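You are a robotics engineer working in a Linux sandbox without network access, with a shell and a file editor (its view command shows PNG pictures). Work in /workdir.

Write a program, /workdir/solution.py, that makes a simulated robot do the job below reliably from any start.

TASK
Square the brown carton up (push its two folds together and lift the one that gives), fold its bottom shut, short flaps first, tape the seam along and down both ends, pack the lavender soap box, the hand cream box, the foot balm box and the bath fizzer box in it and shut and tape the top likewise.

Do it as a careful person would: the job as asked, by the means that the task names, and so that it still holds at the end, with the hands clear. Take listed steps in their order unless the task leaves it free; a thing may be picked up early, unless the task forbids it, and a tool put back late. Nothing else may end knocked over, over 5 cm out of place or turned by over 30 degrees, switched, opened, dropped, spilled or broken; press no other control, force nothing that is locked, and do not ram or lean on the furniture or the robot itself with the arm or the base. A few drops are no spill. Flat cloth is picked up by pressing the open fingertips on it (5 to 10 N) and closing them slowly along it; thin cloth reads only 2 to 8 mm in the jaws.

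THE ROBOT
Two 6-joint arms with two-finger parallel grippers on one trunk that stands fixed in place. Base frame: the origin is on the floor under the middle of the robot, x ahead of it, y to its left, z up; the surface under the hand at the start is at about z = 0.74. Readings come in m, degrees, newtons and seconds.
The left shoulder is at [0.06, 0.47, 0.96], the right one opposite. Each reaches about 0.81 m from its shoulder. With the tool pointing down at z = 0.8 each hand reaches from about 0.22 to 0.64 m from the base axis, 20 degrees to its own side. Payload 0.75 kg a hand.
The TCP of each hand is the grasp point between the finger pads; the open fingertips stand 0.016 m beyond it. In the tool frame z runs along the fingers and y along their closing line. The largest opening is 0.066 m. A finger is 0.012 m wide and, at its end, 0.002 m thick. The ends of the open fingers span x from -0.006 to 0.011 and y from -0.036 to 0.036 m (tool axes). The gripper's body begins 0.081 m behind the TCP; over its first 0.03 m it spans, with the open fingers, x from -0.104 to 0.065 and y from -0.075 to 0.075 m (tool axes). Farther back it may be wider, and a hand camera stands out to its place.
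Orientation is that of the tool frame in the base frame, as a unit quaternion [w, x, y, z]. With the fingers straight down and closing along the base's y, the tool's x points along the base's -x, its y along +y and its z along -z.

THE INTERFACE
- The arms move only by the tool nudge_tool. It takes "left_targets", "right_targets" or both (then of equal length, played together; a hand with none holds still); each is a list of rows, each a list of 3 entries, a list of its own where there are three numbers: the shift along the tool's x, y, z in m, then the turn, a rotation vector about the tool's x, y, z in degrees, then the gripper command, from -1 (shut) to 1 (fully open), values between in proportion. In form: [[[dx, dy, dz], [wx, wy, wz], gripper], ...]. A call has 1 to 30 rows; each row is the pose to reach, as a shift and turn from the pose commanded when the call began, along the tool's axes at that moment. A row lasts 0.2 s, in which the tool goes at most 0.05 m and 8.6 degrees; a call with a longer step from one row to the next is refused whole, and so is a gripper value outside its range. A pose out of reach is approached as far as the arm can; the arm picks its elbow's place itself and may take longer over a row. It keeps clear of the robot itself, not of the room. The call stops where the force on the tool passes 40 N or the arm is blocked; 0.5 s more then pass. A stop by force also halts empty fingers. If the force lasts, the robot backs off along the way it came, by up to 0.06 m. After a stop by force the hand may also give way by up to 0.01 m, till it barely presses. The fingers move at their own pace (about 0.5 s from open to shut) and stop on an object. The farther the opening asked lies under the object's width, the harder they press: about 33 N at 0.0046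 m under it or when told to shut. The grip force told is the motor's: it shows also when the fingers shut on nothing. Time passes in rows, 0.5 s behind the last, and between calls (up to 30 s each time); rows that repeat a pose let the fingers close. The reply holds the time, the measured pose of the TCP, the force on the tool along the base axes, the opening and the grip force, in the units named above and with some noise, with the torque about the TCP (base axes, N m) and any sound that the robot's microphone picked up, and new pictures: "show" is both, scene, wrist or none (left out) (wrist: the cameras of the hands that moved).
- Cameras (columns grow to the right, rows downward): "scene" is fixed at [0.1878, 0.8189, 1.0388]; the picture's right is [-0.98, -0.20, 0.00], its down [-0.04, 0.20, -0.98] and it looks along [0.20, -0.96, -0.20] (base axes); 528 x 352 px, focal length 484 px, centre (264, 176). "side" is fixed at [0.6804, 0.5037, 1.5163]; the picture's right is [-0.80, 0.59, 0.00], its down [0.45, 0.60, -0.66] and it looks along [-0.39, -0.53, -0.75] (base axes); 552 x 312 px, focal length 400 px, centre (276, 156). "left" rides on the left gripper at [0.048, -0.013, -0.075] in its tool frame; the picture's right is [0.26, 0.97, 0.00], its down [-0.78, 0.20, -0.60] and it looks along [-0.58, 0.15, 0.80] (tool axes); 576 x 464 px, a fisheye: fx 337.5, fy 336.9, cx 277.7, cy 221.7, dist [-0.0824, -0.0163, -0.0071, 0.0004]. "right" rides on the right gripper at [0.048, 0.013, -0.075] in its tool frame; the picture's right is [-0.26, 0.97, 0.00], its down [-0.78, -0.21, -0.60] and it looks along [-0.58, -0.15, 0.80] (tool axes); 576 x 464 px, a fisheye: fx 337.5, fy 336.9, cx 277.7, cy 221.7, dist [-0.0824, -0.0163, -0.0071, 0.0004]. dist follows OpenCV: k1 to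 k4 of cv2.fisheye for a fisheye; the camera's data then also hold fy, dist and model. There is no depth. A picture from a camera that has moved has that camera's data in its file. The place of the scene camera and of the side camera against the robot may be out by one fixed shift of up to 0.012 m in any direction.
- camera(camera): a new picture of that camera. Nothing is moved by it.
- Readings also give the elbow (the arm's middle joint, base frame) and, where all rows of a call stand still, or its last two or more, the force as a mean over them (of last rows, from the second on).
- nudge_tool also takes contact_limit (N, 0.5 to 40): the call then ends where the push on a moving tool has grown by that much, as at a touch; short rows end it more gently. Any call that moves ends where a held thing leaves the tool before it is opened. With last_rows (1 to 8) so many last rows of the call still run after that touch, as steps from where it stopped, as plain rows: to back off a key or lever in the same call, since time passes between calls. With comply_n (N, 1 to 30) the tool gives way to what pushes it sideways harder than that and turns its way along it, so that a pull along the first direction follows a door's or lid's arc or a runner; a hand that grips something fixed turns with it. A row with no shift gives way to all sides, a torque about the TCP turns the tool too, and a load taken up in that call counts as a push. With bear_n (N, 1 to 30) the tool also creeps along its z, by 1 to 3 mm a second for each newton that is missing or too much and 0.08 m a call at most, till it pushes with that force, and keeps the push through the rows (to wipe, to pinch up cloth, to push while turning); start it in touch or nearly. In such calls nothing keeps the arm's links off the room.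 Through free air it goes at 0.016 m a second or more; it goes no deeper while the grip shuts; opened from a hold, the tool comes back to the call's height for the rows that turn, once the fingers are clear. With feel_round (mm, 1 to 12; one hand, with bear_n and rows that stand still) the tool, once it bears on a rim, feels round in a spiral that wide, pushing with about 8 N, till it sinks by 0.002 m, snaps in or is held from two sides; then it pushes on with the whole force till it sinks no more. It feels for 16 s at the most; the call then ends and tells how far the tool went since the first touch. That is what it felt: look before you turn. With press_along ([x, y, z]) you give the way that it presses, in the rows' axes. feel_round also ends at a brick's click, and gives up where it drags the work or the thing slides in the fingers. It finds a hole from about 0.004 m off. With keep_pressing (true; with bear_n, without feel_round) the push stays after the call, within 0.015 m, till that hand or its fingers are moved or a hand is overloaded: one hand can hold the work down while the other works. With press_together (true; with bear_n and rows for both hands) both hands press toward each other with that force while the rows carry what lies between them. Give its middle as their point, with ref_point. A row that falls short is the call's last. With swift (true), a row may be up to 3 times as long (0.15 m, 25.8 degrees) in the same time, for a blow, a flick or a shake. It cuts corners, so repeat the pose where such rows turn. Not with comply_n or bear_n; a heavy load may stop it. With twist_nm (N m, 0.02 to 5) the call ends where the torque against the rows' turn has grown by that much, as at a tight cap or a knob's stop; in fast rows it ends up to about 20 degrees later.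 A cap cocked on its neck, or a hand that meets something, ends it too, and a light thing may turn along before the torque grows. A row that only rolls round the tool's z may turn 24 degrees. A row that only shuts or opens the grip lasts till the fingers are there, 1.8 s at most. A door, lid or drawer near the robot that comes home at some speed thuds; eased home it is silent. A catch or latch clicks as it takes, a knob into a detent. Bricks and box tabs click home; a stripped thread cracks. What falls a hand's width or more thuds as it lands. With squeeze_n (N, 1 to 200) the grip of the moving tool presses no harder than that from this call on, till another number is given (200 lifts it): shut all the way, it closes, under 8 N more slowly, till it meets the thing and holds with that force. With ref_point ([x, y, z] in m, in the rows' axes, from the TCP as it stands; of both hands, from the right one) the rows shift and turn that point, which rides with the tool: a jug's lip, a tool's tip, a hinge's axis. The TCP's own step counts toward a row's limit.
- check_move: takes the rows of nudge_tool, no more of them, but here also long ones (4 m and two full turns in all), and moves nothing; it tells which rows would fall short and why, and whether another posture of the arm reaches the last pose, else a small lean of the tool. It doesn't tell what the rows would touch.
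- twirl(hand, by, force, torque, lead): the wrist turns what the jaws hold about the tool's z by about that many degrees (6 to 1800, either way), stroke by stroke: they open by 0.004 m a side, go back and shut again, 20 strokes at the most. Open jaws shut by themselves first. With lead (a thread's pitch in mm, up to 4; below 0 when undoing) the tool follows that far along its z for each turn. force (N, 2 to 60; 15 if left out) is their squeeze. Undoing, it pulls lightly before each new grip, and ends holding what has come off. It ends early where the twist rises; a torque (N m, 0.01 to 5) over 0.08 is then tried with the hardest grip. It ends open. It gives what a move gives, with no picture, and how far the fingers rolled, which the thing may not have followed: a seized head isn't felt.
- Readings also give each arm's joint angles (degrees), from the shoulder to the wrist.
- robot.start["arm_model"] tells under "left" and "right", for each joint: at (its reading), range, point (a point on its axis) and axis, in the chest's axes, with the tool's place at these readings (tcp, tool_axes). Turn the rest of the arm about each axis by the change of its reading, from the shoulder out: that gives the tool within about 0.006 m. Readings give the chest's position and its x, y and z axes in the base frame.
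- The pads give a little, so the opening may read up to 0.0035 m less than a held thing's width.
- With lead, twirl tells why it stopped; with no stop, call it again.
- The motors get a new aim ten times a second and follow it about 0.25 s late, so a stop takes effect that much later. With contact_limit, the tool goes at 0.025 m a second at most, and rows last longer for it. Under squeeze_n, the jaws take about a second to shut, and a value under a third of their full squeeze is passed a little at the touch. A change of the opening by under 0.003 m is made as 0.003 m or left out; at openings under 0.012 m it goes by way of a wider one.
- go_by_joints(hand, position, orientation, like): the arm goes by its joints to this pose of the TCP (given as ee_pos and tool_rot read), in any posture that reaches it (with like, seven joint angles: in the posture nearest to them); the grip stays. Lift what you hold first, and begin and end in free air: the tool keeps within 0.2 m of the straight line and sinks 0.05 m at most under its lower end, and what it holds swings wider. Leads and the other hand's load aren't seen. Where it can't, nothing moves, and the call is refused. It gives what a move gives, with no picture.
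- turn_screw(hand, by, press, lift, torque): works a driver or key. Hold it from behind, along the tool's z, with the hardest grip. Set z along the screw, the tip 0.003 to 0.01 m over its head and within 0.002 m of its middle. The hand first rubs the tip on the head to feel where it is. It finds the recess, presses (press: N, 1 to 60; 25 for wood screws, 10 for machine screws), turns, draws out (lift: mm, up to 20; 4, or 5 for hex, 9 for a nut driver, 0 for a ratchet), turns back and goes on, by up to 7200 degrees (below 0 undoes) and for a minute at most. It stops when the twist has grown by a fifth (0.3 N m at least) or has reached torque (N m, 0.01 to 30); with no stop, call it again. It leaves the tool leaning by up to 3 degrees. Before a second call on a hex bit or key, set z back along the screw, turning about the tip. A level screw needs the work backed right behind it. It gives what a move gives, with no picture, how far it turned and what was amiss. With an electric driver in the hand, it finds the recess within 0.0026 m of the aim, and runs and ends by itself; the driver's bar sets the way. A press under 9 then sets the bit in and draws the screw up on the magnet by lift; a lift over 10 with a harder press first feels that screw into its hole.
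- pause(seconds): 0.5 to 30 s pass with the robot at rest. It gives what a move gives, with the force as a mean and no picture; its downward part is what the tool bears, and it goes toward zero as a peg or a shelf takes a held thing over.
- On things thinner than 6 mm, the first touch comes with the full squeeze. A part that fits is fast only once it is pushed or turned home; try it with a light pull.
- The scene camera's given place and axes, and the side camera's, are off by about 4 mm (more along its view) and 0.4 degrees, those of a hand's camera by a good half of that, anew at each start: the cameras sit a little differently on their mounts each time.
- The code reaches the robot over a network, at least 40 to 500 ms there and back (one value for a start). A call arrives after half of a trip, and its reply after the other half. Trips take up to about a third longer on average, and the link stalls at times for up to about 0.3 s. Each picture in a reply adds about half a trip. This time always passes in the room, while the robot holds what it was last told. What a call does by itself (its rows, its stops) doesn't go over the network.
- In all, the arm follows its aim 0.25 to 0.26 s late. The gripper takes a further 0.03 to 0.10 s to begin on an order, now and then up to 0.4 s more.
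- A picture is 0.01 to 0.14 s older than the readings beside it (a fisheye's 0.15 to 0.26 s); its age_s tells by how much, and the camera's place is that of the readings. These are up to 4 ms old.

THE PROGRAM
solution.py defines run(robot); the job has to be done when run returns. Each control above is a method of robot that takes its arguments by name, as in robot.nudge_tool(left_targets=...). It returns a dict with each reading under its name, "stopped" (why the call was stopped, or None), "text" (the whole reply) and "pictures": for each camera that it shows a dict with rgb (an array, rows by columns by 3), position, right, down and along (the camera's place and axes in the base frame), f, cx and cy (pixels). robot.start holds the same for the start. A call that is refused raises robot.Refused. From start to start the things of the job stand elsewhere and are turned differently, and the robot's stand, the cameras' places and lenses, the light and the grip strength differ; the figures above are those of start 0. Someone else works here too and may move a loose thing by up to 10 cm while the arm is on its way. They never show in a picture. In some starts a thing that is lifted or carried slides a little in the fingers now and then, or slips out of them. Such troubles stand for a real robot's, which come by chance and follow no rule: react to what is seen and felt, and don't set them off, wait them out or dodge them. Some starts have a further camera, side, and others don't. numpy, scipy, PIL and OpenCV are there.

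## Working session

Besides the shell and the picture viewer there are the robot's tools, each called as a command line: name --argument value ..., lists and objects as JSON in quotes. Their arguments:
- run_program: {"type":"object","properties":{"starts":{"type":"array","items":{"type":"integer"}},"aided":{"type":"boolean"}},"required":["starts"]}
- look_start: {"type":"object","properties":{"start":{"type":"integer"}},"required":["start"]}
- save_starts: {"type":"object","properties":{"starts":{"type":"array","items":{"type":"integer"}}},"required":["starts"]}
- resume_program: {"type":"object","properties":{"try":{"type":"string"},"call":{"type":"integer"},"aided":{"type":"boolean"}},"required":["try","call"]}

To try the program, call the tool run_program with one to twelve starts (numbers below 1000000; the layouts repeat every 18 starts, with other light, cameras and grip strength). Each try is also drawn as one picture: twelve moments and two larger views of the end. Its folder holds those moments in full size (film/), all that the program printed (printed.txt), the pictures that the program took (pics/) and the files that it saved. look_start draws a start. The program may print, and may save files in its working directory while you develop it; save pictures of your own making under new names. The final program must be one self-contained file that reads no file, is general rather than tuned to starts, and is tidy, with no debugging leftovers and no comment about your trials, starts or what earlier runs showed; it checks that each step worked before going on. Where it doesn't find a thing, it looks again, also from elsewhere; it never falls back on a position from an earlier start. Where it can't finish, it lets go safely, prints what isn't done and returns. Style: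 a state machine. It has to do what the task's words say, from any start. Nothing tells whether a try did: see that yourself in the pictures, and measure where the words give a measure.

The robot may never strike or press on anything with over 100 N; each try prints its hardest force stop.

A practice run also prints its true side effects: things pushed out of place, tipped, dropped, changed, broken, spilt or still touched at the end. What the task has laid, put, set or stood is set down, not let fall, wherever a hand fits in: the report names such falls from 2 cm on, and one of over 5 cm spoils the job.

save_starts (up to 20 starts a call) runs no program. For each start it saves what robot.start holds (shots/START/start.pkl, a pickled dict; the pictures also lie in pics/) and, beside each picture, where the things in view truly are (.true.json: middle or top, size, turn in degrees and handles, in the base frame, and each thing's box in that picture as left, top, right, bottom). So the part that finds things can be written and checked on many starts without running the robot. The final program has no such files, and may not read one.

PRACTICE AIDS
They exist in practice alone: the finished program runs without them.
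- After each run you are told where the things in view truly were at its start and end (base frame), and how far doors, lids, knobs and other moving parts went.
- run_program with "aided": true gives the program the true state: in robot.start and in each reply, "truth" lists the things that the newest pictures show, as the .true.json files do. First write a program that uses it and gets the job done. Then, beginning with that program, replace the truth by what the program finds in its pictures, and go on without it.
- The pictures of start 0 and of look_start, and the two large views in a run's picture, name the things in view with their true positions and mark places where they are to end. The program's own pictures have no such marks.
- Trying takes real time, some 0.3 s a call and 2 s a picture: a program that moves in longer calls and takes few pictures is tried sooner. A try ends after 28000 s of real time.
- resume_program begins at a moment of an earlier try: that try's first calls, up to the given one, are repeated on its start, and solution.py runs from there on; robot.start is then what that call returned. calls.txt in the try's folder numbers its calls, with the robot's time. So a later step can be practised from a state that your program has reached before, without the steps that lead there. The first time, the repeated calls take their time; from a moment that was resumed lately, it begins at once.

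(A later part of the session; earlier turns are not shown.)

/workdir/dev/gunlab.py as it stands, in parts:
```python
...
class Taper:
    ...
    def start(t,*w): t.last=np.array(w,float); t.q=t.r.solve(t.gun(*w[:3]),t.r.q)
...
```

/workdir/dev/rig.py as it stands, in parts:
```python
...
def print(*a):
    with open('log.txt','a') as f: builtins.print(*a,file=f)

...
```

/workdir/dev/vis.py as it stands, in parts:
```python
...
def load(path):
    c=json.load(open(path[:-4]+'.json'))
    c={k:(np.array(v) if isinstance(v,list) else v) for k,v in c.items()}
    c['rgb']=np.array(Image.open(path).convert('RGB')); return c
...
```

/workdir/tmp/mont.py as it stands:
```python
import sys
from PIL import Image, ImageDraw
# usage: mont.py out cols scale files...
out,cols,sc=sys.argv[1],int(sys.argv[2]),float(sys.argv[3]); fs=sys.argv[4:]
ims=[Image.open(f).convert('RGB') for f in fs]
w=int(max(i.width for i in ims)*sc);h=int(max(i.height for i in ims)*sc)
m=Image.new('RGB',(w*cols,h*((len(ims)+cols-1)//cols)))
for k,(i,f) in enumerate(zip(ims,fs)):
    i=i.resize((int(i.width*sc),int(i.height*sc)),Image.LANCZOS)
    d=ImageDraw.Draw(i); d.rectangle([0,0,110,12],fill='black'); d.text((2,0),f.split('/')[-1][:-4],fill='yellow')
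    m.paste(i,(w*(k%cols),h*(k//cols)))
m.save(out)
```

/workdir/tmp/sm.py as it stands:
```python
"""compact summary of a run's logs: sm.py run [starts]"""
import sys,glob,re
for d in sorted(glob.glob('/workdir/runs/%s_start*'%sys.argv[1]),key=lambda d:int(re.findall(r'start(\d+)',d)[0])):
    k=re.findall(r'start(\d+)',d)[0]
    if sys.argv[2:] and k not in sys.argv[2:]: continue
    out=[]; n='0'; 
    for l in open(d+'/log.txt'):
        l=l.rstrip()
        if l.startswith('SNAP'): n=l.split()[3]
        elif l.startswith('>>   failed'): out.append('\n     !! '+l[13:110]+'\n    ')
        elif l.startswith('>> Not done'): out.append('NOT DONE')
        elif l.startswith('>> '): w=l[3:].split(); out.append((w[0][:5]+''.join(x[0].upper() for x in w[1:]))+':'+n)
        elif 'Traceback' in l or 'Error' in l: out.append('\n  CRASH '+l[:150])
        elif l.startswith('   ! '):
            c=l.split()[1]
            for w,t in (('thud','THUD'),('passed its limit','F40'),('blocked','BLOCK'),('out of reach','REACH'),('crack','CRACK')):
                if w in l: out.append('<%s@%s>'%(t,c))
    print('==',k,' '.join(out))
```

View /tmp/m.png

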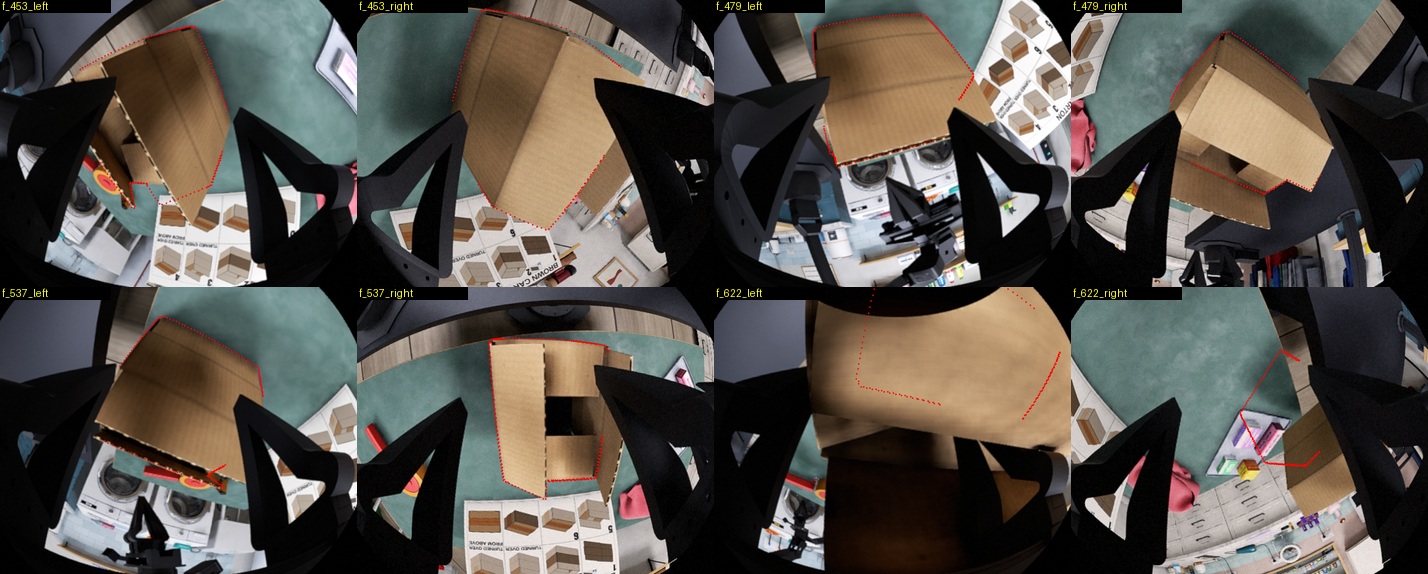

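```bash
cd /workdir; R=runs/099_start41; sed -n '60,90p' $R/log.txt | cut -c1-220; echo; grep -h -A2 ">> fold long flaps" runs/09[89]_start*/log.txt | grep "fit#" | cut -c1-120
```

```text
   cpu 6.7
   box#237 [ 0.375 -0.158  0.814] yaw -80.2 up [-0.002 -1.     0.   ] rms 0.9 bbf=0 btf=0 bw=90 fbf=0 ftf=0 lbf=0 ltf=0 lw=89 rbf=0 rtf=0 rw=89
   est centre [ 0.371 -0.162  0.814] yaw -80.3 skew 0.1 [ 1.  1.  3. -0.]
SNAP stand_up call 238 t 549.0
>> stand up
   fit#253 [ 0.385 -0.103  0.911] yaw -70.5 skew 0.9 [2. 1. 0. 2.] share 0.78 n 451 moved [ 5. -3.]
   cpu 2.8
   box#256 [ 0.388 -0.099  0.861] yaw -70.4 up [-0.001  0.003 -1.   ] rms 1.1 bbf=1 bw=91 fbf=0 ftf=1 lbf=0 ltf=0 lw=88 rbf=0 rtf=0 rw=88
   est centre [ 0.385 -0.103  0.861] yaw -70.5 skew 0.9 [2. 1. 0. 2.]
SNAP fold_short_flaps call 257 t 587.2
>> fold short flaps
   ! 266 stopped in row 4 (left hand): the held thing left the tool; the commanded pose is now the measured one
   cpu 0.3
   box#273 [ 0.391 -0.103  0.861] yaw -74.3 up [ 0.002 -0.003 -1.   ] rms 1.5 bbf=1 btf=0 bw=92 fbf=0 lbf=107 ltf=0 lw=87 rbf=108 rtf=0 rw=87
   est centre [ 0.385 -0.103  0.861] yaw 109.5 skew 0.0 [ 0. 90.  2. 90.]
SNAP fold_long_flaps call 274 t 623.7
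>> fold long flaps
   fit#284 [ 0.388 -0.106  0.911] yaw 106.3 skew 2.1 [ 0. 91.  3. 90.] share 0.75 n 313 moved [ 3. -3.]
   fit#301 [ 0.397 -0.096  0.911] yaw 165.1 skew 0.9 [  4. 102.  -1.  90.] share 0.76 n 359 moved [ 2. -4.]
   cpu 5.6
   box#313 [ 0.377 -0.169  0.861] yaw -10.1 up [ 0.  0. -1.] rms 1.3 bbf=2 btf=0 bw=92 fbf=39 ftf=1 lbf=101 ltf=0 lw=87 rbf=103 rtf=0 rw=87
   est centre [ 0.397 -0.096  0.861] yaw 165.1 skew 0.9 [ 90. 102.  90.  90.]
SNAP fetch_gun call 314 t 701.4
>> fetch gun
   fit#321 [ 0.418 -0.091  0.911] yaw 80.1 skew 0.5 [ 91. 102.  91.  59.] share 0.19 n 485 moved [21.  6.]
   fit#327 [ 0.376 -0.173  0.911] yaw 170.4 skew 3.8 [ 66. 106.  90.  90.] share 0.53 n 408 moved [-21. -77.]
   hold 18.6 w 21.7
   cpu 4.8
SNAP tape call 341 t 746.5
>> tape
   hold 18.2 w 21.7

   fit#245 [ 0.379 -0.103  0.911] yaw 106.8 skew 2.7 [-2. 87. -1. 79.] share 0.69 n 450 moved [2. 1.]
   fit#258 [ 0.405 -0.083  0.911] yaw 167.4 skew 2.5 [ 2. 91. -3. 79.] share 0.85 n 358 moved [ 0. -3.]
   fit#600 [ 0.386 -0.107  0.845] yaw 160.8 skew -0.7 [-77.  96. -79. 102.] share 0.71 n 290 moved [-2. -3.]
   fit#300 [ 0.39  -0.104  0.911] yaw 106.9 skew 3.2 [ 1. 92.  0. 90.] share 0.61 n 365 moved [ 4. -3.]
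   fit#313 [ 0.394 -0.084  0.911] yaw 167.1 skew 3.5 [ 5. 87. -1. 90.] share 0.65 n 446 moved [-1. -4.]
   fit#841 [ 0.392 -0.107  0.845] yaw 160.7 skew -1.9 [-81.  90. -77.  90.] share 0.60 n 277 moved [-1.  1.]
   fit#243 [ 0.382 -0.098  0.911] yaw 106.8 skew 3.2 [ -0. 101.   0.  90.] share 0.76 n 404 moved [-0.  1.]
   fit#256 [ 0.399 -0.082  0.911] yaw 167.4 skew 3.2 [ 2. 97. -1. 90.] share 0.78 n 537 moved [ 4. -2.]
   fit#646 [ 0.378 -0.104  0.845] yaw 160.2 skew -0.5 [-78. 103. -80.  90.] share 0.79 n 274 moved [-1.  3.]
   fit#238 [ 0.383 -0.102  0.911] yaw 106.6 skew 2.4 [-0. 95.  2. 88.] share 0.89 n 428 moved [-1. -1.]
   fit#251 [ 0.397 -0.082  0.911] yaw 166.2 skew 2.2 [ 1. 99. -1. 88.] share 0.74 n 437 moved [ 2. -2.]
   fit#587 [ 0.384 -0.109  0.845] yaw 154.5 skew -1.3 [-80.  79. -85.  83.] share 0.71 n 326 moved [0. 1.]
   fit#231 [ 0.384 -0.1    0.911] yaw 106.8 skew 2.6 [ -1. 116.   2.  83.] share 0.82 n 450 moved [0. 0.]
   fit#244 [ 0.397 -0.109  0.911] yaw 167.8 skew 2.8 [  2. 110.  -1.  83.] share 0.77 n 392 moved [ 2. -4.]
   fit#616 [ 0.378 -0.108  0.845] yaw 162.1 skew -2.0 [-81.  90. -81.  90.] share 0.83 n 269 moved [-3. -1.]
   fit#244 [ 0.384 -0.104  0.911] yaw 107.4 skew 2.0 [-1. 90.  1. 84.] share 0.86 n 361 moved [ 1. -3.]
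   fit#257 [ 0.395 -0.081  0.911] yaw 167.3 skew 2.9 [-2. 89.  1. 84.] share 0.74 n 368 moved [-0. -1.]
   fit#669 [ 0.377 -0.105  0.845] yaw 162.7 skew -0.7 [-81.  90. -79.  98.] share 0.62 n 296 moved [-2.  1.]
   fit#245 [ 0.382 -0.101  0.911] yaw 106.3 skew 3.2 [ 1. 94.  3. 94.] share 0.91 n 469 moved [-0. -3.]
   fit#258 [ 0.414 -0.156  0.911] yaw 173.1 skew 3.2 [ 3. 97.  2. 94.] share 0.83 n 548 moved [-1. -1.]
   fit#373 [ 0.415 -0.163  0.911] yaw 167.1 skew 3.0 [88. 72. 87. 85.] share 0.79 n 498 moved [-1. -1.]
   fit#389 [ 0.397 -0.159  0.911] yaw 173.5 skew 2.9 [80. 60. 91. 85.] share 0.80 n 495 moved [-8. -4.]
   fit#773 [ 0.379 -0.112  0.845] yaw 158.5 skew -1.4 [-78.  95. -68.  94.] share 0.91 n 299 moved [-3.  2.]
   fit#231 [ 0.386 -0.102  0.911] yaw 105.3 skew 2.3 [ -2. 102.   0.  88.] share 0.80 n 456 moved [-2. -2.]
   fit#245 [ 0.394 -0.082  0.911] yaw 167.5 skew 2.3 [  2. 116.  -3.  88.] share 0.71 n 401 moved [-1. -2.]
   fit#585 [ 0.383 -0.11   0.845] yaw 159.1 skew -1.6 [-82.  93. -79.  85.] share 0.70 n 282 moved [-1.  1.]
   fit#675 [ 0.383 -0.11   0.845] yaw 160.3 skew -4.7 [33. 79. 29. 79.] share 0.72 n 500 moved [-1.  0.]
   fit#744 [ 0.383 -0.111  0.845] yaw 161.2 skew -4.4 [34. 99. 30. 90.] share 0.71 n 373 moved [ 1. -0.]
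   fit#814 [ 0.384 -0.113  0.845] yaw 160.9 skew -4.4 [34. 99. 32. 90.] share 0.64 n 377 moved [-0. -0.]
   fit#894 [ 0.382 -0.115  0.845] yaw 161.6 skew -2.1 [34. 98. 30. 74.] share 0.76 n 404 moved [-1.  0.]
   fit#259 [ 0.382 -0.1    0.911] yaw 107.0 skew 2.6 [-1. 90.  1. 90.] share 0.84 n 462 moved [-0. -0.]
   fit#274 [ 0.4   -0.082  0.911] yaw 167.3 skew 0.9 [-0. 86.  1. 80.] share 0.72 n 534 moved [ 5. -2.]
   fit#648 [ 0.376 -0.11   0.845] yaw 161.1 skew -1.4 [-79. 100. -78. 100.] share 0.65 n 271 moved [-3. -0.]
   fit#257 [ 0.386 -0.108  0.911] yaw 106.2 skew 2.7 [-0. 99. -1. 94.] share 0.90 n 328 moved [ 2. -2.]
   fit#274 [ 0.394 -0.081  0.911] yaw 166.8 skew 1.3 [  2. 102.  -3.  94.] share 0.88 n 452 moved [-1. -1.]
   fit#648 [ 0.376 -0.108  0.845] yaw 158.8 skew -1.3 [-78. 106. -79.  90.] share 0.69 n 264 moved [-2. -2.]
   fit#284 [ 0.388 -0.106  0.911] yaw 106.3 skew 2.1 [ 0. 91.  3. 90.] share 0.75 n 313 moved [ 3. -3.]
   fit#301 [ 0.397 -0.096  0.911] yaw 165.1 skew 0.9 [  4. 102.  -1.  90.] share 0.76 n 359 moved [ 2. -4.]
   fit#447 [ 0.341 -0.168  0.911] yaw 174.7 skew 3.7 [ 42. 101.   1.  90.] share 0.50 n 333 moved [-0. -1.]
   fit#453 [ 0.342 -0.166  0.911] yaw 173.7 skew 3.7 [ 41. 104.  56.  90.] share 0.66 n 316 moved [1. 1.]
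   fit#547 [ 0.342 -0.162  0.911] yaw 175.6 skew 4.0 [ 53. 101.  25.  65.] share 0.44 n 393 moved [-1.  1.]
   fit#553 [ 0.344 -0.156  0.911] yaw 179.5 skew 6.7 [ 53. 113.  39.  86.] share 0.52 n 383 moved [0. 7.]
```

```bash
cd /workdir; R=runs/099_start41; python3 tmp/mont.py /tmp/m.png 3 0.8 $R/f_284_left.png $R/f_284_right.png $R/f_301_left.png $R/f_301_right.png $R/f_321_right.png $R/f_327_right.png; sed -n '/^def crease/,/^def flipped/p' src/61_touches.py
```

```text
def crease(carton, hand, angle, radius, opening, off=0.0, force=0):
    """One finger pushes a short flap in; the other stays outside the wall, so that shutting them creases it."""
    end, (c, s) = -SIDE[hand], cos_sin(angle)
    lean, aside = (18, 0.02) if max(carton.angles[::2]) < -45 else (10, -0.018)
    R, normal = aim(90 + 90 * end, np.interp(angle, (0, 90), (10, 5)), 90) @ rot_y(-lean), vec(end * c, 0, s)
    at = vec(end * (LENGTH / 2 - radius * s), aside * np.sign(R[1, 0]), radius * c - BOARD) + (0.0045 + off) * normal
    return Touch(carton.rim, (0, -end * np.sign(R[0, 1]) * opening / 2, 0.016), R, at, -force * normal)


def creasing_plan(carton):
    return plan_for((0.054, 0.054), both(crease, carton, (0, 0.08, 0.054, 0.012), (0, 0.055, 0.054), (90, 0.04, 0.054),
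                                         (150, 0.035, 0.02)))


def fold(rim, hand, angle, radius, off=0.0, force=0):
    """The fingertips push a long flap over from its outer side."""
    side, (c, s) = SIDE[hand], cos_sin(angle)
    R, normal = aim(90 if side < 0 else -55, np.interp(angle, (-80, -20), (60, 42))), vec(0, side * c, s)
    if side > 0:
        radius = min(radius, np.interp(angle, (45, 90), (0.1, 0.035)))
    at = vec(0.062 if side < 0 else 0.035, side * (WIDTH / 2 - radius * s), radius * c) + (BOARD + off) * normal
    return Touch(rim, foremost(R, -normal), R, at, -force * normal)


def hold_seam(rim, twist, tip, force):
    """The open left hand turns about one fingertip till the other stands on the second long flap."""
    R, finger = rot_z(twist) @ rot_y(-tip) @ aim(90, 42), vec(0, 0.034, 0)
    point = FRONT_CORNER + finger * (tip > 0)
    return Touch(rim, point, R, vec(0.028, -0.027, BOARD) + R @ (point - FRONT_CORNER - finger), (0, 0, -force))


def hold_down(rim, height, force=0):
    """The left hand on the carton's edge, beside the way of the tape gun."""
    return Touch(rim, FRONT_CORNER, aim(90, 48), (0, -0.06, BOARD + height), (0, 0, -force))


def folding_plan(rim, first):
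    left, right = both(fold, rim, (first, 0.1, 0.015), (first, 0.055, 0.015), (max(first, 0), 0.055), (90, 0.043))
    held = hold_seam(rim, 42, 0, 0)
    left += [hold_seam(rim, 21, 0, 0), held, held.shifted(0, 0, 0.07), held.toward(hold_down(rim, 0.06), 0.5), hold_down(rim, 0)]
    return plan_for((OPEN, SHUT), (left, right))


def spread(rim, hand, angle, radius=0.05, off=0.0, force=0):
    """The fingertips push a long flap outward from its inner side."""
    side, (c, s) = SIDE[hand], cos_sin(angle)
    normal = vec(0, side * c, -s)
    corner = BACK_CORNER + (0.012 * np.clip((angle - 90) / 30, 0, 1), 0, 0)
    at = vec(0, side * (WIDTH / 2 + radius * s), radius * c) - (0.001 + off) * normal
    return Touch(rim, corner, aim(-90 * side, 15, 180), at, force * normal)


def spreading_plan(rim):
    return plan_for((OPEN, OPEN), both(spread, rim, (0, 0.105, 0.012), (0,), (90,), (150,)))


FLIP_AXLE = vec(0, 0, -0.0425)


def flipped(carton, angle, lift):
```

View /tmp/m.png

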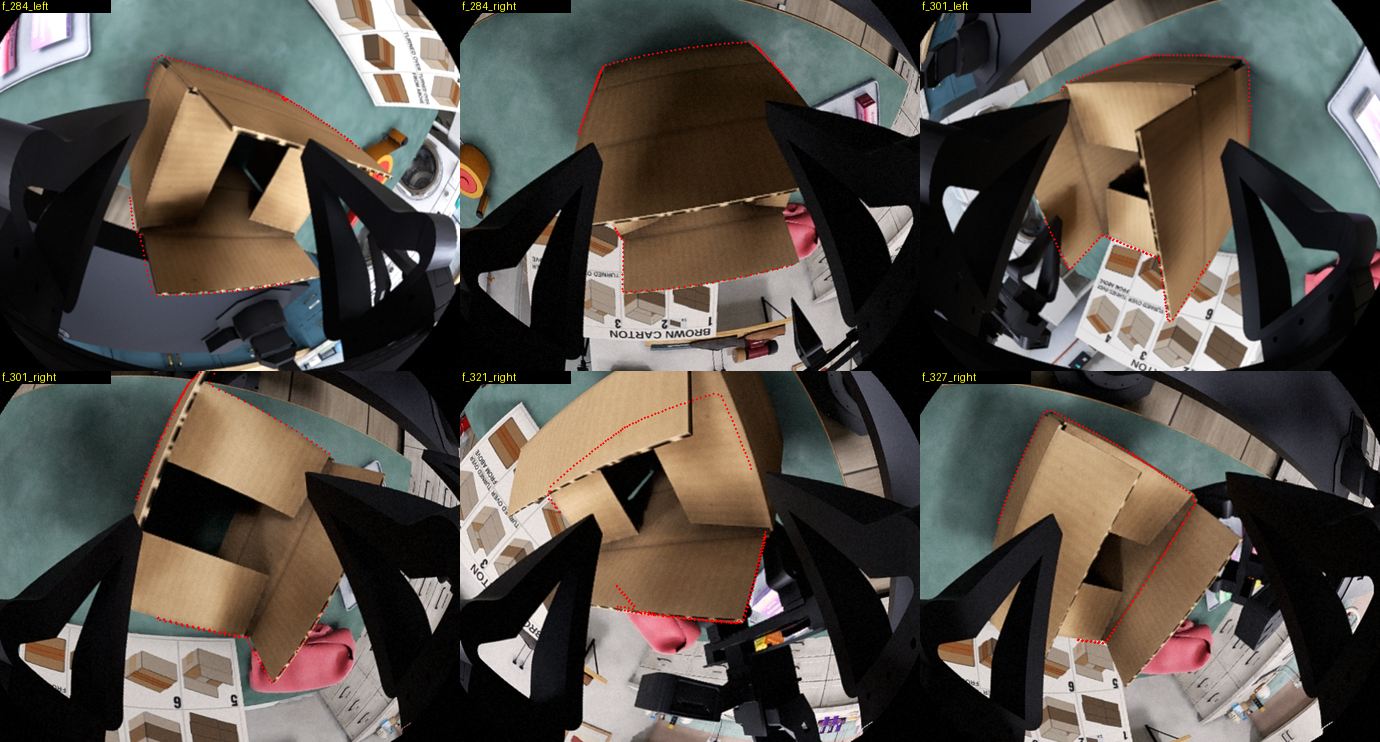

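```bash
cd /workdir; cat tmp/rc.py; python3 tmp/rc.py 099 41 300 313; sed -n 300,315p runs/099_start41/calls.txt | cut -c1-200; echo; python3 tmp/sm.py 099 38 | cut -c1-600
```

```text
"""rc.py run start a b : read TCP, command error and force per call"""
import sys; sys.path.insert(0,'/workdir/dev')
from sol import *
R=np.loadtxt('/workdir/runs/%s_start%s/rec.txt'%tuple(sys.argv[1:3])); a,b=map(int,sys.argv[3:5])
for n in range(a,b+1):
    s='%d'%n
    for r in R[R[:,0]==n]:
        h=HANDS[int(r[1])]
        if len(sys.argv)>5 and h[0] not in sys.argv[5]: continue
        P,S=forward(h,r[8:14]),forward(h,r[2:8])
        s+='  %s %s e%s F%s q5=%d'%(h[0],np.round(1e3*P.p).astype(int),np.round(1e3*(P.p-S.p)).astype(int),np.round(r[14:17]).astype(int),r[12])
    if len(s)>5: print(re.sub(r'\s+',' ',s).replace('[ ','['))
300 l [325 25 1013] e[-2 4 -9] F[-4 5 -1] q5=68 r [367 -132 1042] e[1 0 -18] F[0 1 -4] q5=98
302 l [365 28 1011] e[37 7 -11] F[0 0 2] q5=62 r [367 -132 1044] e[1 0 -16] F[1 1 -2] q5=98
303 l [365 28 1011] e[0 1 -4] F[0 0 2] q5=62 r [367 -132 1045] e[1 0 -16] F[4 2 0] q5=98
304 l [365 29 1010] e[-1 1 -6] F[0 0 2] q5=62 r [353 -193 1023] e[-13 -60 -37] F[4 2 0] q5=75
305 l [364 25 967] e[-1 -3 -49] F[1 0 3] q5=56 r [355 -189 980] e[3 3 -54] F[1 0 2] q5=69
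306 l [363 24 968] e[0 1 -2] F[3 -1 -2] q5=56 r [355 -188 981] e[0 -1 0] F[3 2 0] q5=69
307 l [363 24 974] e[1 2 -16] F[2 -2 -3] q5=56 r [354 -187 984] e[-1 -2 -7] F[4 1 -3] q5=68
308 l [340 -44 907] e[-22 -65 -90] F[1 -1 2] q5=51 r [363 -124 930] e[8 61 -66] F[2 3 7] q5=61
309 l [335 -62 888] e[-7 -18 -24] F[1 -2 2] q5=26 r [365 -128 928] e[0 1 -1] F[1 1 6] q5=61
310 l [335 -62 887] e[0 2 -5] F[0 1 2] q5=26 r [356 -162 996] e[-10 -33 67] F[5 3 -1] q5=69
300 673.6 s pause
301 673.8 s camera
302 679.1 s nudge_tool
303 680.6 s nudge_tool
304 684.7 s nudge_tool
305 686.2 s nudge_tool
306 687.4 s nudge_tool
307 688.6 s nudge_tool
308 693.0 s nudge_tool
309 697.0 s nudge_tool
310 699.3 s nudge_tool
311 699.5 s camera
312 699.9 s camera
313 700.1 s camera
314 701.4 s pause
315 703.0 s nudge_tool

== 38 surve:0 calib:16 takeS:93 clearT:95 alignF:117 sightF:134 openF:165 strai:188 standU:212 foldSF:230 foldLF:247 fetchG:286 tape:307 tapeE:345 returG:382 checkT:409 turnO:425 spreaF:452 pickB:484 setB:500 pickB:513 setB:530 pickB:543 setB:557 pickB:570 setB:585 foldSF:605 foldLF:640 fetchG:660 tape:680 tapeE:720 returG:755 checkT:782 clearC:792 checkG:796 returT:806 finis:834
```

```bash
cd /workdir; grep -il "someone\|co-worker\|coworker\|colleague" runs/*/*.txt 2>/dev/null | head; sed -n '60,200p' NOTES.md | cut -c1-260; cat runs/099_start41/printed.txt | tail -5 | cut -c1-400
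```

```text
(no output)
```

```bash
cd /workdir; grep -H "match" runs/09[6-9]_start*/log.txt | grep False | cut -c1-90 | head -20; echo; grep -H "fit#" runs/0[89]*_start*/log.txt | awk '{ if (match($0,/moved \[ *(-?[0-9]+)\. +(-?[0-9]+)\./,m)) { if (m[1]*m[1]+m[2]*m[2]>400 && match($0,/share ([0-9.]+)/,s) && s[1]>0.55) print } }' | cut -c6-170 | head -40
```

```text
runs/099_start32/log.txt:   match 0.23 gap 46 False

083_start12/log.txt:   fit#181 [ 0.389 -0.155  0.814] yaw -70.6 skew 1.6 [-0. -1.  2.  2.] share 0.79 n 385 moved [ 7. 22.]
083_start12/log.txt:   fit#181 [ 0.389 -0.155  0.814] yaw -70.6 skew 1.6 [-0. -1.  2.  2.] share 0.77 n 384 moved [-3. 52.]
083_start12/log.txt:   fit#559 [ 0.353 -0.083  0.845] yaw 167.9 skew -2.2 [3. 2. 9. 4.] share 0.77 n 308 moved [-44.   6.]
083_start13/log.txt:   fit#186 [ 0.382 -0.067  0.814] yaw -106.4 skew 1.6 [16.  6. -2.  1.] share 0.68 n 330 moved [13. 39.]
083_start13/log.txt:   fit#218 [ 0.487 -0.072  0.911] yaw -81.1 skew 2.9 [16. -7. -0.  1.] share 0.80 n 391 moved [107.  28.]
083_start15/log.txt:   fit#176 [ 0.336 -0.05   0.814] yaw -77.9 skew 5.6 [ 2.  7. -2.  1.] share 0.67 n 315 moved [ 1. 38.]
083_start16/log.txt:   fit#182 [ 0.321 -0.19   0.814] yaw -89.0 skew 2.8 [-4.  6.  6.  8.] share 0.75 n 335 moved [ 2. 52.]
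083_start17/log.txt:   fit#234 [ 0.341 -0.08   0.814] yaw -92.1 skew 1.1 [-2.  0.  1.  0.] share 0.72 n 314 moved [ 1. 45.]
083_start22/log.txt:   fit#195 [ 0.333 -0.086  0.814] yaw -89.5 skew 1.2 [-0.  1. -2. -1.] share 0.63 n 361 moved [ 3. 46.]
083_start22/log.txt:   fit#1006 [ 0.337 -0.096  0.845] yaw 169.7 skew -0.8 [ 8.  4. -2. -5.] share 0.59 n 343 moved [-44.  -2.]
083_start22/log.txt:   fit#1006 [ 0.337 -0.093  0.911] yaw 167.7 skew -1.7 [91. 86. 91. 90.] share 0.58 n 439 moved [-45.   1.]
083_start23/log.txt:   fit#227 [ 0.385 -0.111  0.814] yaw -100.8 skew -0.8 [-1.  1. -6.  3.] share 0.69 n 351 moved [10. 45.]
083_start25/log.txt:   fit#200 [ 0.35  -0.051  0.814] yaw -98.1 skew 0.5 [ 0.  1. -1.  1.] share 0.70 n 353 moved [10. 44.]
083_start27/log.txt:   fit#190 [ 0.342 -0.142  0.814] yaw -84.1 skew 0.5 [ 2.  2. -8.  5.] share 0.77 n 377 moved [-4. 45.]
089_start20/log.txt:   fit#190 [ 0.341 -0.149  0.814] yaw -79.8 skew -0.3 [-1. -2.  2.  3.] share 0.76 n 326 moved [-9. 47.]
089_start24/log.txt:   fit#211 [ 0.327 -0.07   0.814] yaw -89.5 skew 0.4 [-2.  2.  4.  0.] share 0.62 n 360 moved [ 4. 47.]
090_start14/log.txt:   fit#189 [ 0.328 -0.205  0.814] yaw -89.5 skew 0.2 [ 3.  1. -2.  0.] share 0.84 n 402 moved [ 4. 50.]
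090_start14/log.txt:   fit#189 [ 0.328 -0.205  0.814] yaw -89.5 skew 0.2 [ 3.  1. -2.  0.] share 0.65 n 402 moved [ 3. 75.]
090_start17/log.txt:   fit#202 [ 0.335 -0.096  0.814] yaw -88.7 skew -0.6 [-0.  1. -8. -1.] share 0.76 n 276 moved [ 1. 45.]
090_start19/log.txt:   fit#195 [ 0.409 -0.045  0.814] yaw -105.3 skew -0.4 [ 2.  0.  5. -0.] share 0.69 n 344 moved [15. 44.]
090_start19/log.txt:   fit#467 [ 0.339 -0.089  0.845] yaw 170.4 skew -1.5 [4. 2. 3. 1.] share 0.76 n 258 moved [-58.   6.]
090_start19/log.txt:   fit#467 [ 0.338 -0.088  0.911] yaw 168.6 skew -2.3 [89. 87. 89. 85.] share 0.76 n 349 moved [-58.   6.]
090_start24/log.txt:   fit#207 [ 0.323 -0.074  0.814] yaw -88.0 skew -0.2 [1. 1. 1. 1.] share 0.79 n 361 moved [ 3. 46.]
090_start24/log.txt:   fit#207 [ 0.323 -0.073  0.814] yaw -88.0 skew -0.2 [1. 1. 1. 1.] share 0.60 n 363 moved [ 2. 71.]
096_start17/log.txt:   fit#201 [ 0.338 -0.09   0.814] yaw -89.6 skew -0.0 [-1. -0. -1.  2.] share 0.77 n 427 moved [ 3. 44.]
096_start17/log.txt:   fit#201 [ 0.338 -0.09   0.814] yaw -89.6 skew 0.0 [-1. -0. -2.  1.] share 0.57 n 439 moved [ 4. 69.]
096_start18/log.txt:   fit#197 [ 0.332 -0.14   0.814] yaw -85.7 skew 0.4 [ -1.  -1. -10.   4.] share 0.69 n 365 moved [ 1. 46.]
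096_start22/log.txt:   fit#193 [ 0.338 -0.085  0.814] yaw -89.5 skew -0.4 [-1.  2. -7.  0.] share 0.63 n 360 moved [ 3. 45.]
096_start30/log.txt:   fit#186 [ 0.378 -0.147  0.814] yaw -71.6 skew 1.9 [ 6.  4. -3. -3.] share 0.87 n 449 moved [-12.  47.]
096_start30/log.txt:   fit#186 [ 0.378 -0.147  0.814] yaw -71.6 skew 1.8 [ 7.  5. -3. -3.] share 0.65 n 449 moved [-20.  71.]
096_start30/log.txt:   fit#503 [ 0.349 -0.085  0.845] yaw 171.6 skew -1.5 [ 2.  5. 11.  2.] share 0.84 n 292 moved [-47.   5.]
096_start30/log.txt:   fit#503 [ 0.348 -0.087  0.911] yaw 172.8 skew -0.3 [ 91. 101.  91.  87.] share 0.73 n 459 moved [-47.   3.]
098_start21/log.txt:   fit#197 [ 0.35  -0.056  0.814] yaw -98.8 skew 1.2 [-2. -1.  8.  8.] share 0.72 n 346 moved [10. 42.]
098_start26/log.txt:   fit#513 [ 0.342 -0.079  0.845] yaw 171.6 skew -2.8 [2. 4. 7. 2.] share 0.71 n 263 moved [-47.   6.]
098_start26/log.txt:   fit#513 [ 0.341 -0.082  0.911] yaw 173.5 skew -1.3 [91. 86. 91. 97.] share 0.75 n 391 moved [-48.   3.]
098_start28/log.txt:   fit#276 [ 0.324 -0.126  0.814] yaw -87.8 skew 59.6 [ -0.  -1. -17.   0.] share 0.62 n 478 moved [ -2. -30.]
098_start29/log.txt:   fit#195 [ 0.344 -0.067  0.814] yaw -92.0 skew -0.0 [-1. -1.  4.  2.] share 0.76 n 359 moved [ 3. 46.]
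098_start31/log.txt:   fit#192 [ 0.327 -0.118  0.814] yaw -89.5 skew 0.7 [ 3.  4. -3. -5.] share 0.75 n 398 moved [ 0. 47.]
098_start34/log.txt:   fit#183 [ 0.328 -0.191  0.814] yaw -88.5 skew 0.4 [-0.  0.  3. -0.] share 0.80 n 336 moved [-0. 49.]
099_start28/log.txt:   fit#199 [ 0.352 -0.05   0.814] yaw -102.3 skew 0.7 [ 0. -1. 12.  1.] share 0.62 n 314 moved [ 6. 42.]
```

```bash
cd /workdir; cat > tmp/a49.py <<'EOF'
import sys,pickle,glob
sys.path.insert(0,'/workdir/dev')
from lab import *
for d in sorted(glob.glob('/workdir/runs/0[789]*_start*')):
    fs=sorted(glob.glob(d+'/fit_*.pkl'),key=lambda f:int(f.split('_')[-1][:-4]))
    if len(fs)<3 or int(fs[0].split('_')[-1][:-4])>300: continue
    k=int(d.split('start')[1])%18
    try: T=pickle.load(open('/workdir/shots/%d/start.pkl'%k,'rb'))
    except Exception as e: T=None
    last={}; out=[]
    import json
    for j in glob.glob('/workdir/shots/%d/pics/*.true.json'%k):
        x=json.load(open(j)); x=x['things'] if isinstance(x,dict) else x
        for t in x:
            if 'centre' in t and 'brown' not in t['name'] and 'box' not in t['name'] and 'tray' not in t['name']: last[t['name']]=np.array(t['centre'])
    for f in fs:
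        try: t=pickle.load(open(f,'rb'))[2]
        except Exception: continue
        for n,x in t.items():
            if 'centre' not in x or 'brown' in n or 'tray' in n: continue
            c=np.array(x['centre'])
            if 'box' in n:
                continue
            if n in last and np.linalg.norm(c-last[n])>.025 and c[2]<.9: out.append('%s@%s %s'%(n[:8],f.split('_')[-1][:-4],np.round(1e3*(c-last[n])).astype(int)))
            if c[2]<.9: last[n]=c
    print(d[14:],len(fs),*out)
EOF
python3 tmp/a49.py 2>&1 | cut -c1-200; ls shots | tr '\n' ' '
```

```text
078_start0 15
078_start1 10
078_start2 21
078_start5 30
079_start1 18 tape gun@461 [ 26 -12   0]
079_start10 29
079_start11 21
079_start2 16
079_start3 26
079_start4 9
079_start6 17 tape gun@442 [ 3 33  0]
079_start7 14
079_start8 76 tape gun@819 [-19  23   0]
079_start9 16 tape gun@424 [30 -3  0]
083_start12 15
083_start13 18
083_start15 15
083_start16 15
083_start17 15
083_start18 7
083_start22 29
083_start23 20
083_start25 15
083_start27 17
088_start24 3
089_start19 32
089_start20 20
089_start24 25
090_start14 15
090_start17 28
090_start19 18
090_start24 33
096_start17 20 tape gun@406 [-23 -51   0] tape gun@771 [22 51  0]
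096_start18 18
096_start22 15
096_start30 21
098_start21 16
098_start26 33
098_start28 4
098_start29 18 tape gun@407 [-39 -43   0] tape gun@696 [33 45  0]
098_start31 16
098_start34 16
099_start28 17
099_start32 20
099_start33 29 tape gun@665 [ 82 246  42]
099_start35 16
099_start38 16
099_start41 29
0 1 10 11 12 13 14 15 16 17 2 3 4 5 6 7 8 9 
```

```bash
cd /workdir; grep -n -B12 -A12 "match 0.23" runs/099_start32/log.txt | cut -c1-170; grep -n -B8 -A3 "fit#218" runs/083_start13/log.txt | cut -c1-200
```

```text
13-   cpu 7.8
14-   flat true [ 0.366 -0.209  0.74 ] -107.0 est-true [-3. -1.  0.] -0.1
15-   tray true [0.477, 0.144, 0.746] 95.0 est-true [ 1. -0. -6.]
16-    bath fizzer box [0.431, 0.218, 0.769] 95.0 [1. 2.] 0
17-    foot balm box [0.516, 0.217, 0.758] 95.0 [1. 3.] 0
18-    hand cream box [0.437, 0.078, 0.761] 95.0 [1. 3.] -1
19-    lavender soap box [0.522, 0.079, 0.759] 95.0 [-14.  15.] 0
20-SNAP clear_tray call 85 t 181.6
21->> clear tray
22-   match 0.49 gap 1 True
23-   match 0.27 gap 6 True
24-   match 0.43 gap 2 True
25:   match 0.23 gap 46 False
26-   match 0.28 gap 54 True
27-   cpu 5.4
28-   flat true [ 0.366 -0.209  0.74 ] -107.0 est-true [-3. -1.  0.] -0.1
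29-   tray true [0.406, 0.209, 0.746] 96.0 est-true [ 1.  1. -6.]
30-    bath fizzer box [0.358, 0.282, 0.769] 96.0 [1. 2.] -1
31-    foot balm box [0.444, 0.283, 0.758] 96.0 [-0. -1.] -1
32-    hand cream box [0.368, 0.142, 0.761] 96.0 [1. 2.] -1
33-    lavender soap box [0.453, 0.146, 0.759] 96.0 [ 1. -0.] 1
34-SNAP align_flat call 114 t 228.0
35->> align flat
36-   cpu 7.5
37-   flat true [ 0.362 -0.192  0.74 ] -101.0 est-true [13.  7.  0.] 11.0
43-   fit#186 [ 0.423 -0.146  0.814] yaw -17.7 skew 28.1 [13. 12. 16.  0.] share 0.37 n 421 moved [ 61. -15.]
44-   cpu 6.4
45-   box#189 [ 0.432 -0.075  0.814] yaw -105.6 up [-0.003 -1.    -0.   ] rms 0.8 bbf=0 btf=0 bw=90 fbf=0 ftf=0 lbf=0 ltf=0 lw=89 rbf=0 rtf=0 rw=89
46-   est centre [ 0.431 -0.081  0.814] yaw -106.4 skew 0.8 [16. -0. -3.  1.]
47-SNAP stand_up call 190 t 399.6
48->> stand up
49-   fit#206 [ 0.489 -0.08   0.911] yaw -78.6 skew -2.6 [  3. -17.   1.   0.] share 0.37 n 450 moved [109.  20.]
50-   fit#212 [ 0.516 -0.099  0.911] yaw 4.2 skew -8.7 [-11.  -0.  10.  26.] share 0.24 n 412 moved [136.   1.]
51:   fit#218 [ 0.487 -0.072  0.911] yaw -81.1 skew 2.9 [16. -7. -0.  1.] share 0.80 n 391 moved [107.  28.]
52-   cpu 7.9
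53-   box#221 [ 0.485 -0.067  0.861] yaw -80.5 up [-0.002  0.003 -1.   ] rms 1.6 bbf=1 bw=93 fbf=0 ftf=1 lbf=0 ltf=0 lw=86 rbf=0 rtf=0 rw=86
54-   est centre [ 0.487 -0.072  0.861] yaw -81.1 skew 2.9 [16. -7. -0.  1.]
```

```bash
cd /workdir; sed -n '/^class View/,$p' src/30_camera.py
```

```text
class View:
    """A picture from a hand's fisheye camera, with the place it was taken from."""

    def __init__(self, picture, arm):
        self.focal, self.centre = vec(picture["f"], picture["fy"]), vec(picture["cx"], picture["cy"])
        self.dist = np.array(picture["dist"], float)
        self.hand, self.joints, self.mount = arm.hand, arm.read_joints(), arm.read_pose().inv() @ camera_pose(picture)
        self.pose = true_camera(arm.hand, self.joints, self.mount, arm.errors)
        self.rgb = np.asarray(picture["rgb"])
        self.clear = self.unobstructed(arm.width)
        self.gains = arm.gains = self.white_balance(arm.gains)

    def bend(self, angle):
        t = np.minimum(angle, 1.25) ** 2
        k = self.dist
        return 1 + t * (k[0] + t * (k[1] + t * (k[2] + t * k[3])))

    def project(self, points, pose=None):
        q = (pose or self.pose).inv() @ points
        radius = np.hypot(q[..., 0], q[..., 1]) + 1e-12
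        angle = np.arctan2(radius, q[..., 2])
        return self.centre + self.focal * q[..., :2] * (angle * self.bend(angle) / radius)[..., None]

    def unobstructed(self, opening):
        """1 where the picture shows the room, 0 on the fingers and outside the lens's circle."""
        mask = np.zeros(self.rgb.shape[:2], np.uint8)
        cv2.circle(mask, tuple(int(v) for v in self.centre), 305, 1, -1)
        for side in (-1, 1):
            corners = (FINGER_CORNERS + (0, opening / 2, 0)) * (1, side, 1)
            hull = cv2.convexHull(self.project(corners, self.mount).astype(np.int32))
            cv2.fillConvexPoly(mask, hull, 0)
            cv2.polylines(mask, [hull], True, 0, 26)
        mask[:2] = mask[-2:] = mask[:, :2] = mask[:, -2:] = 0
        return mask

    def white_balance(self, gains):
        """Gains that give the green table top its usual colour; the given ones where too little of it shows."""
        pixels = cv2.blur(self.rgb, (3, 3))[::3, ::3][self.clear[::3, ::3] > 0].astype(float)
        (r, g, b), total = pixels.T, pixels.sum(1) + 30
        green = (np.abs((g - r) / total - 0.08) < 0.05) & (np.abs((g - b) / total - 0.02) < 0.05) & (total > 170)
        return MAT_COLOUR / np.median(pixels[green], axis=0) if green.sum() > 1500 else gains

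    def colours(self):
        return cv2.GaussianBlur(self.rgb.astype(np.float32), (0, 0), 0.8) * self.gains.astype(np.float32)

    def evidence(self, test):
        """A picture of how well each pixel passes a colour test, from -1 to 1; 0 where the room is hidden."""
        colours = self.colours()
        r, g, b = (colours / (colours.sum(2, keepdims=True) + 30)).transpose(2, 0, 1)
        return np.clip(test(r, g, b), -1, 1).astype(np.float32) * self.clear

    def sample(self, image, points, pose=None):
        """An image's values at a grid of points in the room."""
        pixels = self.project(points, pose).astype(np.float32)
        return cv2.remap(image, pixels[..., 0], pixels[..., 1], cv2.INTER_LINEAR)

    def shows(self, pixels):
        return map_coordinates(self.clear, [pixels[..., 1], pixels[..., 0]], order=0) > 0


def is_mat(r, g, b):
    return np.minimum(g - r - 0.032, 0.16 - (g - r)) / 0.03


def is_surely_mat(r, g, b):
    return np.minimum(is_mat(r, g, b), (g - b + 0.005) / 0.015)


def is_not_mat(r, g, b):
    return -is_mat(r, g, b)


def is_card(r, g, b):
    return np.minimum((2 * r - g - b - 0.05) / 0.13, (g - b - 0.02) / 0.04)


def is_red(r, g, b):
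    return np.minimum((r - 2 * g + b - 0.08) / 0.1, (r - b - 0.06) / 0.06)


def is_tape(r, g, b):
    return np.minimum((r - b - 0.25) / 0.1, (g - b - 0.05) / 0.05)


def is_handle(r, g, b):
    """1 for red, -1 for the table top, and in between for what may stand before the handle."""
    return 0.7 * np.clip(is_red(r, g, b), -1, 1) - 0.3 * np.clip(is_mat(r, g, b), -1, 1)


def is_gun(r, g, b):
    """1 for red and for tape, -1 for the table top, 0 for all else."""
    return (np.clip(np.maximum(is_red(r, g, b), is_tape(r, g, b) - 0.8), -1, 1) - np.clip(is_mat(r, g, b), -1, 1)) / 2


def is_grey(r, g, b):
    return np.minimum(is_not_mat(r, g, b), np.minimum(0.05 - (r - b), r + g + b - 0.88) / 0.03)


# ---------------------------------------------------------------- outlines

def plan_grid(frame, reach, step, height):
    """Points of a level square grid in a frame; rows follow y, columns x."""
    axis = np.arange(-round(reach / step), round(reach / step) + 1) * step
    x, y = np.meshgrid(axis, axis)
    return frame @ np.stack([x, y, np.full_like(x, height)], -1)


def match_plan(evidence, grid, parts, yaws):
    """Where on the table convex parts, seen from above, best fit evidence laid out on a grid. Returns (place, score)."""
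    step = grid[0, 1, 0] - grid[0, 0, 0]
    half = int(np.linalg.norm(np.vstack(parts)[:, :2], axis=1).max() / step) + 6
    best = (None, -np.inf)
    for yaw in yaws:
        inside = np.zeros((2 * half + 1,) * 2, np.uint8)
        for part in parts:
            corners = 8 * (half + (part @ rot_z(yaw).T)[:, :2] / step)
            cv2.fillConvexPoly(inside, cv2.convexHull(np.round(corners).astype(np.int32)), 1, shift=3)
        band = np.ones((9, 9), np.uint8)
        kernel = 2.0 * inside - 0.5 * cv2.erode(inside, band) - cv2.dilate(inside, band)
        score = cv2.filter2D(evidence, -1, kernel / np.abs(kernel).sum(), borderType=cv2.BORDER_CONSTANT)
        if score.max() > best[1]:
            best = (on_table(*grid[np.unravel_index(score.argmax(), score.shape)][:2], yaw), score.max())
    return best


def find_edges(view, image, pixels, normal, span, least, colours=None):
    """The strongest fall of an image along each normal, within span pixels, and which of them are clear edges.

    With colours given, an edge is put where they change fastest within that fall."""
    steps = np.arange(-span - 2, span + 2.01, 0.5)
    lines = pixels[:, None] + steps[None, :, None] * normal[:, None]
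    if len(pixels) == 0:
        return pixels, np.zeros(0, bool)
    values, seen = cv2.remap(image, lines.astype(np.float32), None, cv2.INTER_LINEAR), view.shows(lines)
    reach = 2 if colours is None else 6
    fall = (values[:, 6 - reach:len(steps) - 6 - reach] - values[:, 6 + reach:len(steps) - 6 + reach])
    fall *= seen[:, :-12] & seen[:, 12:]
    sharpness = fall
    if colours is not None:
        tints = cv2.remap(colours, lines.astype(np.float32), None, cv2.INTER_LINEAR)
        sharpness = np.linalg.norm(tints[:, 4:-8] - tints[:, 8:-4], axis=2) * np.clip(fall / least - 0.5, 0, 1)
    best = (sharpness * (1 - 0.3 * np.abs(steps[6:-6]) / span)).argmax(1)
    inner, rows = np.clip(best, 1, fall.shape[1] - 2), np.arange(len(pixels))
    a, b, c = (sharpness[rows, inner + k] for k in (-1, 0, 1))
    offset = steps[inner + 6] + 0.5 * np.clip(0.5 * (a - c) / np.minimum(a - 2 * b + c, -1e-6), -1, 1)
    return pixels + offset[:, None] * normal, (best == inner) & (fall[rows, inner] > least)


def outline(view, parts):
    """Points on the outline of convex parts in a view, as weights of their corners, with their pixels and normals."""
    corners = np.vstack(parts)
    ahead = unit(corners.mean(0) - view.pose.p)
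    across = unit(np.cross(view.pose.R[:, 1], ahead))
    local = (corners - view.pose.p) @ np.array([across, np.cross(ahead, across), ahead]).T
    flat = local[:, :2] / np.maximum(local[:, 2:], 0.005)
    firsts = np.cumsum([0] + [len(part) for part in parts])
    hulls = [a + cv2.convexHull(flat[a:b].astype(np.float32), returnPoints=False).ravel() for a, b in zip(firsts, firsts[1:])]
    sides = [(hull, np.roll(hull, -1), unit((flat[np.roll(hull, -1)] - flat[hull])[:, ::-1] * (1, -1) + 1e-12)) for hull in hulls]
    ends, shares = [], []
    for i, j, outward in (side for hull in sides for side in zip(*hull)):
        count = int(np.linalg.norm(corners[j] - corners[i]) / 0.006 + 0.7)
        t = (np.arange(count)[:, None] + 0.5) / max(count, 1)
        between = local[i] + t * (local[j] - local[i])
        beside = between[:, :2] / np.maximum(between[:, 2:], 0.005) + 0.008 * outward
        free = np.all([((beside[:, None] - flat[a]) * n).sum(2).max(1) > 0 for a, _, n in sides], axis=0)
        ends += [(i, j)] * free.sum()
        shares += list(t[free])
    first, last = np.eye(len(corners))[np.reshape(ends, (-1, 2)).astype(int).T]
    weights = first + np.reshape(shares, (-1, 1)) * (last - first)
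    pixels = view.project(weights @ corners)
    normal = unit(view.project((weights + 0.01 * (last - first)) @ corners) - pixels)[:, ::-1] * (1, -1)
    seen = view.shows(pixels)
    return weights[seen], pixels[seen], normal[seen]


def fit_outline(views, test, model, spread, crisp=True, spans=(22, 14, 9, 5, 4, 3)):
    """Fit model(x), a list of convex parts, to the edges of a colour. x starts at 0 and is expected within `spread`.

    Returns x, the share of the outline in view that lies on an edge, and the number of its points in view."""
    images, x = [(view.evidence(test), view.colours() if crisp else None) for view in views], np.zeros(len(spread))

    def offsets(x):
        corners = np.vstack(model(x * spread))
        return np.concatenate([((view.project(weights @ corners) - found) * normal).sum(1) for view, weights, found, normal in edges])

    def misfit(x):
        scaled = 4 * offsets(x) / span
        return np.r_[span / 4 * np.sign(scaled) * np.sqrt(np.log1p(scaled ** 2)), x]

    for span in spans:
        edges, count = [], 0
        for view, (image, colours) in zip(views, images):
            weights, pixels, normal = outline(view, model(x * spread))
            found, used = find_edges(view, image, pixels, normal, span, 0.45, colours)
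            edges.append((view, weights[used], found[used], normal[used]))
            count += len(pixels)
        x = least_squares(misfit, x, max_nfev=10).x
    fits = (np.abs(offsets(x)) < 2).sum()
    return x * spread, fits / max(count, 1), count
```

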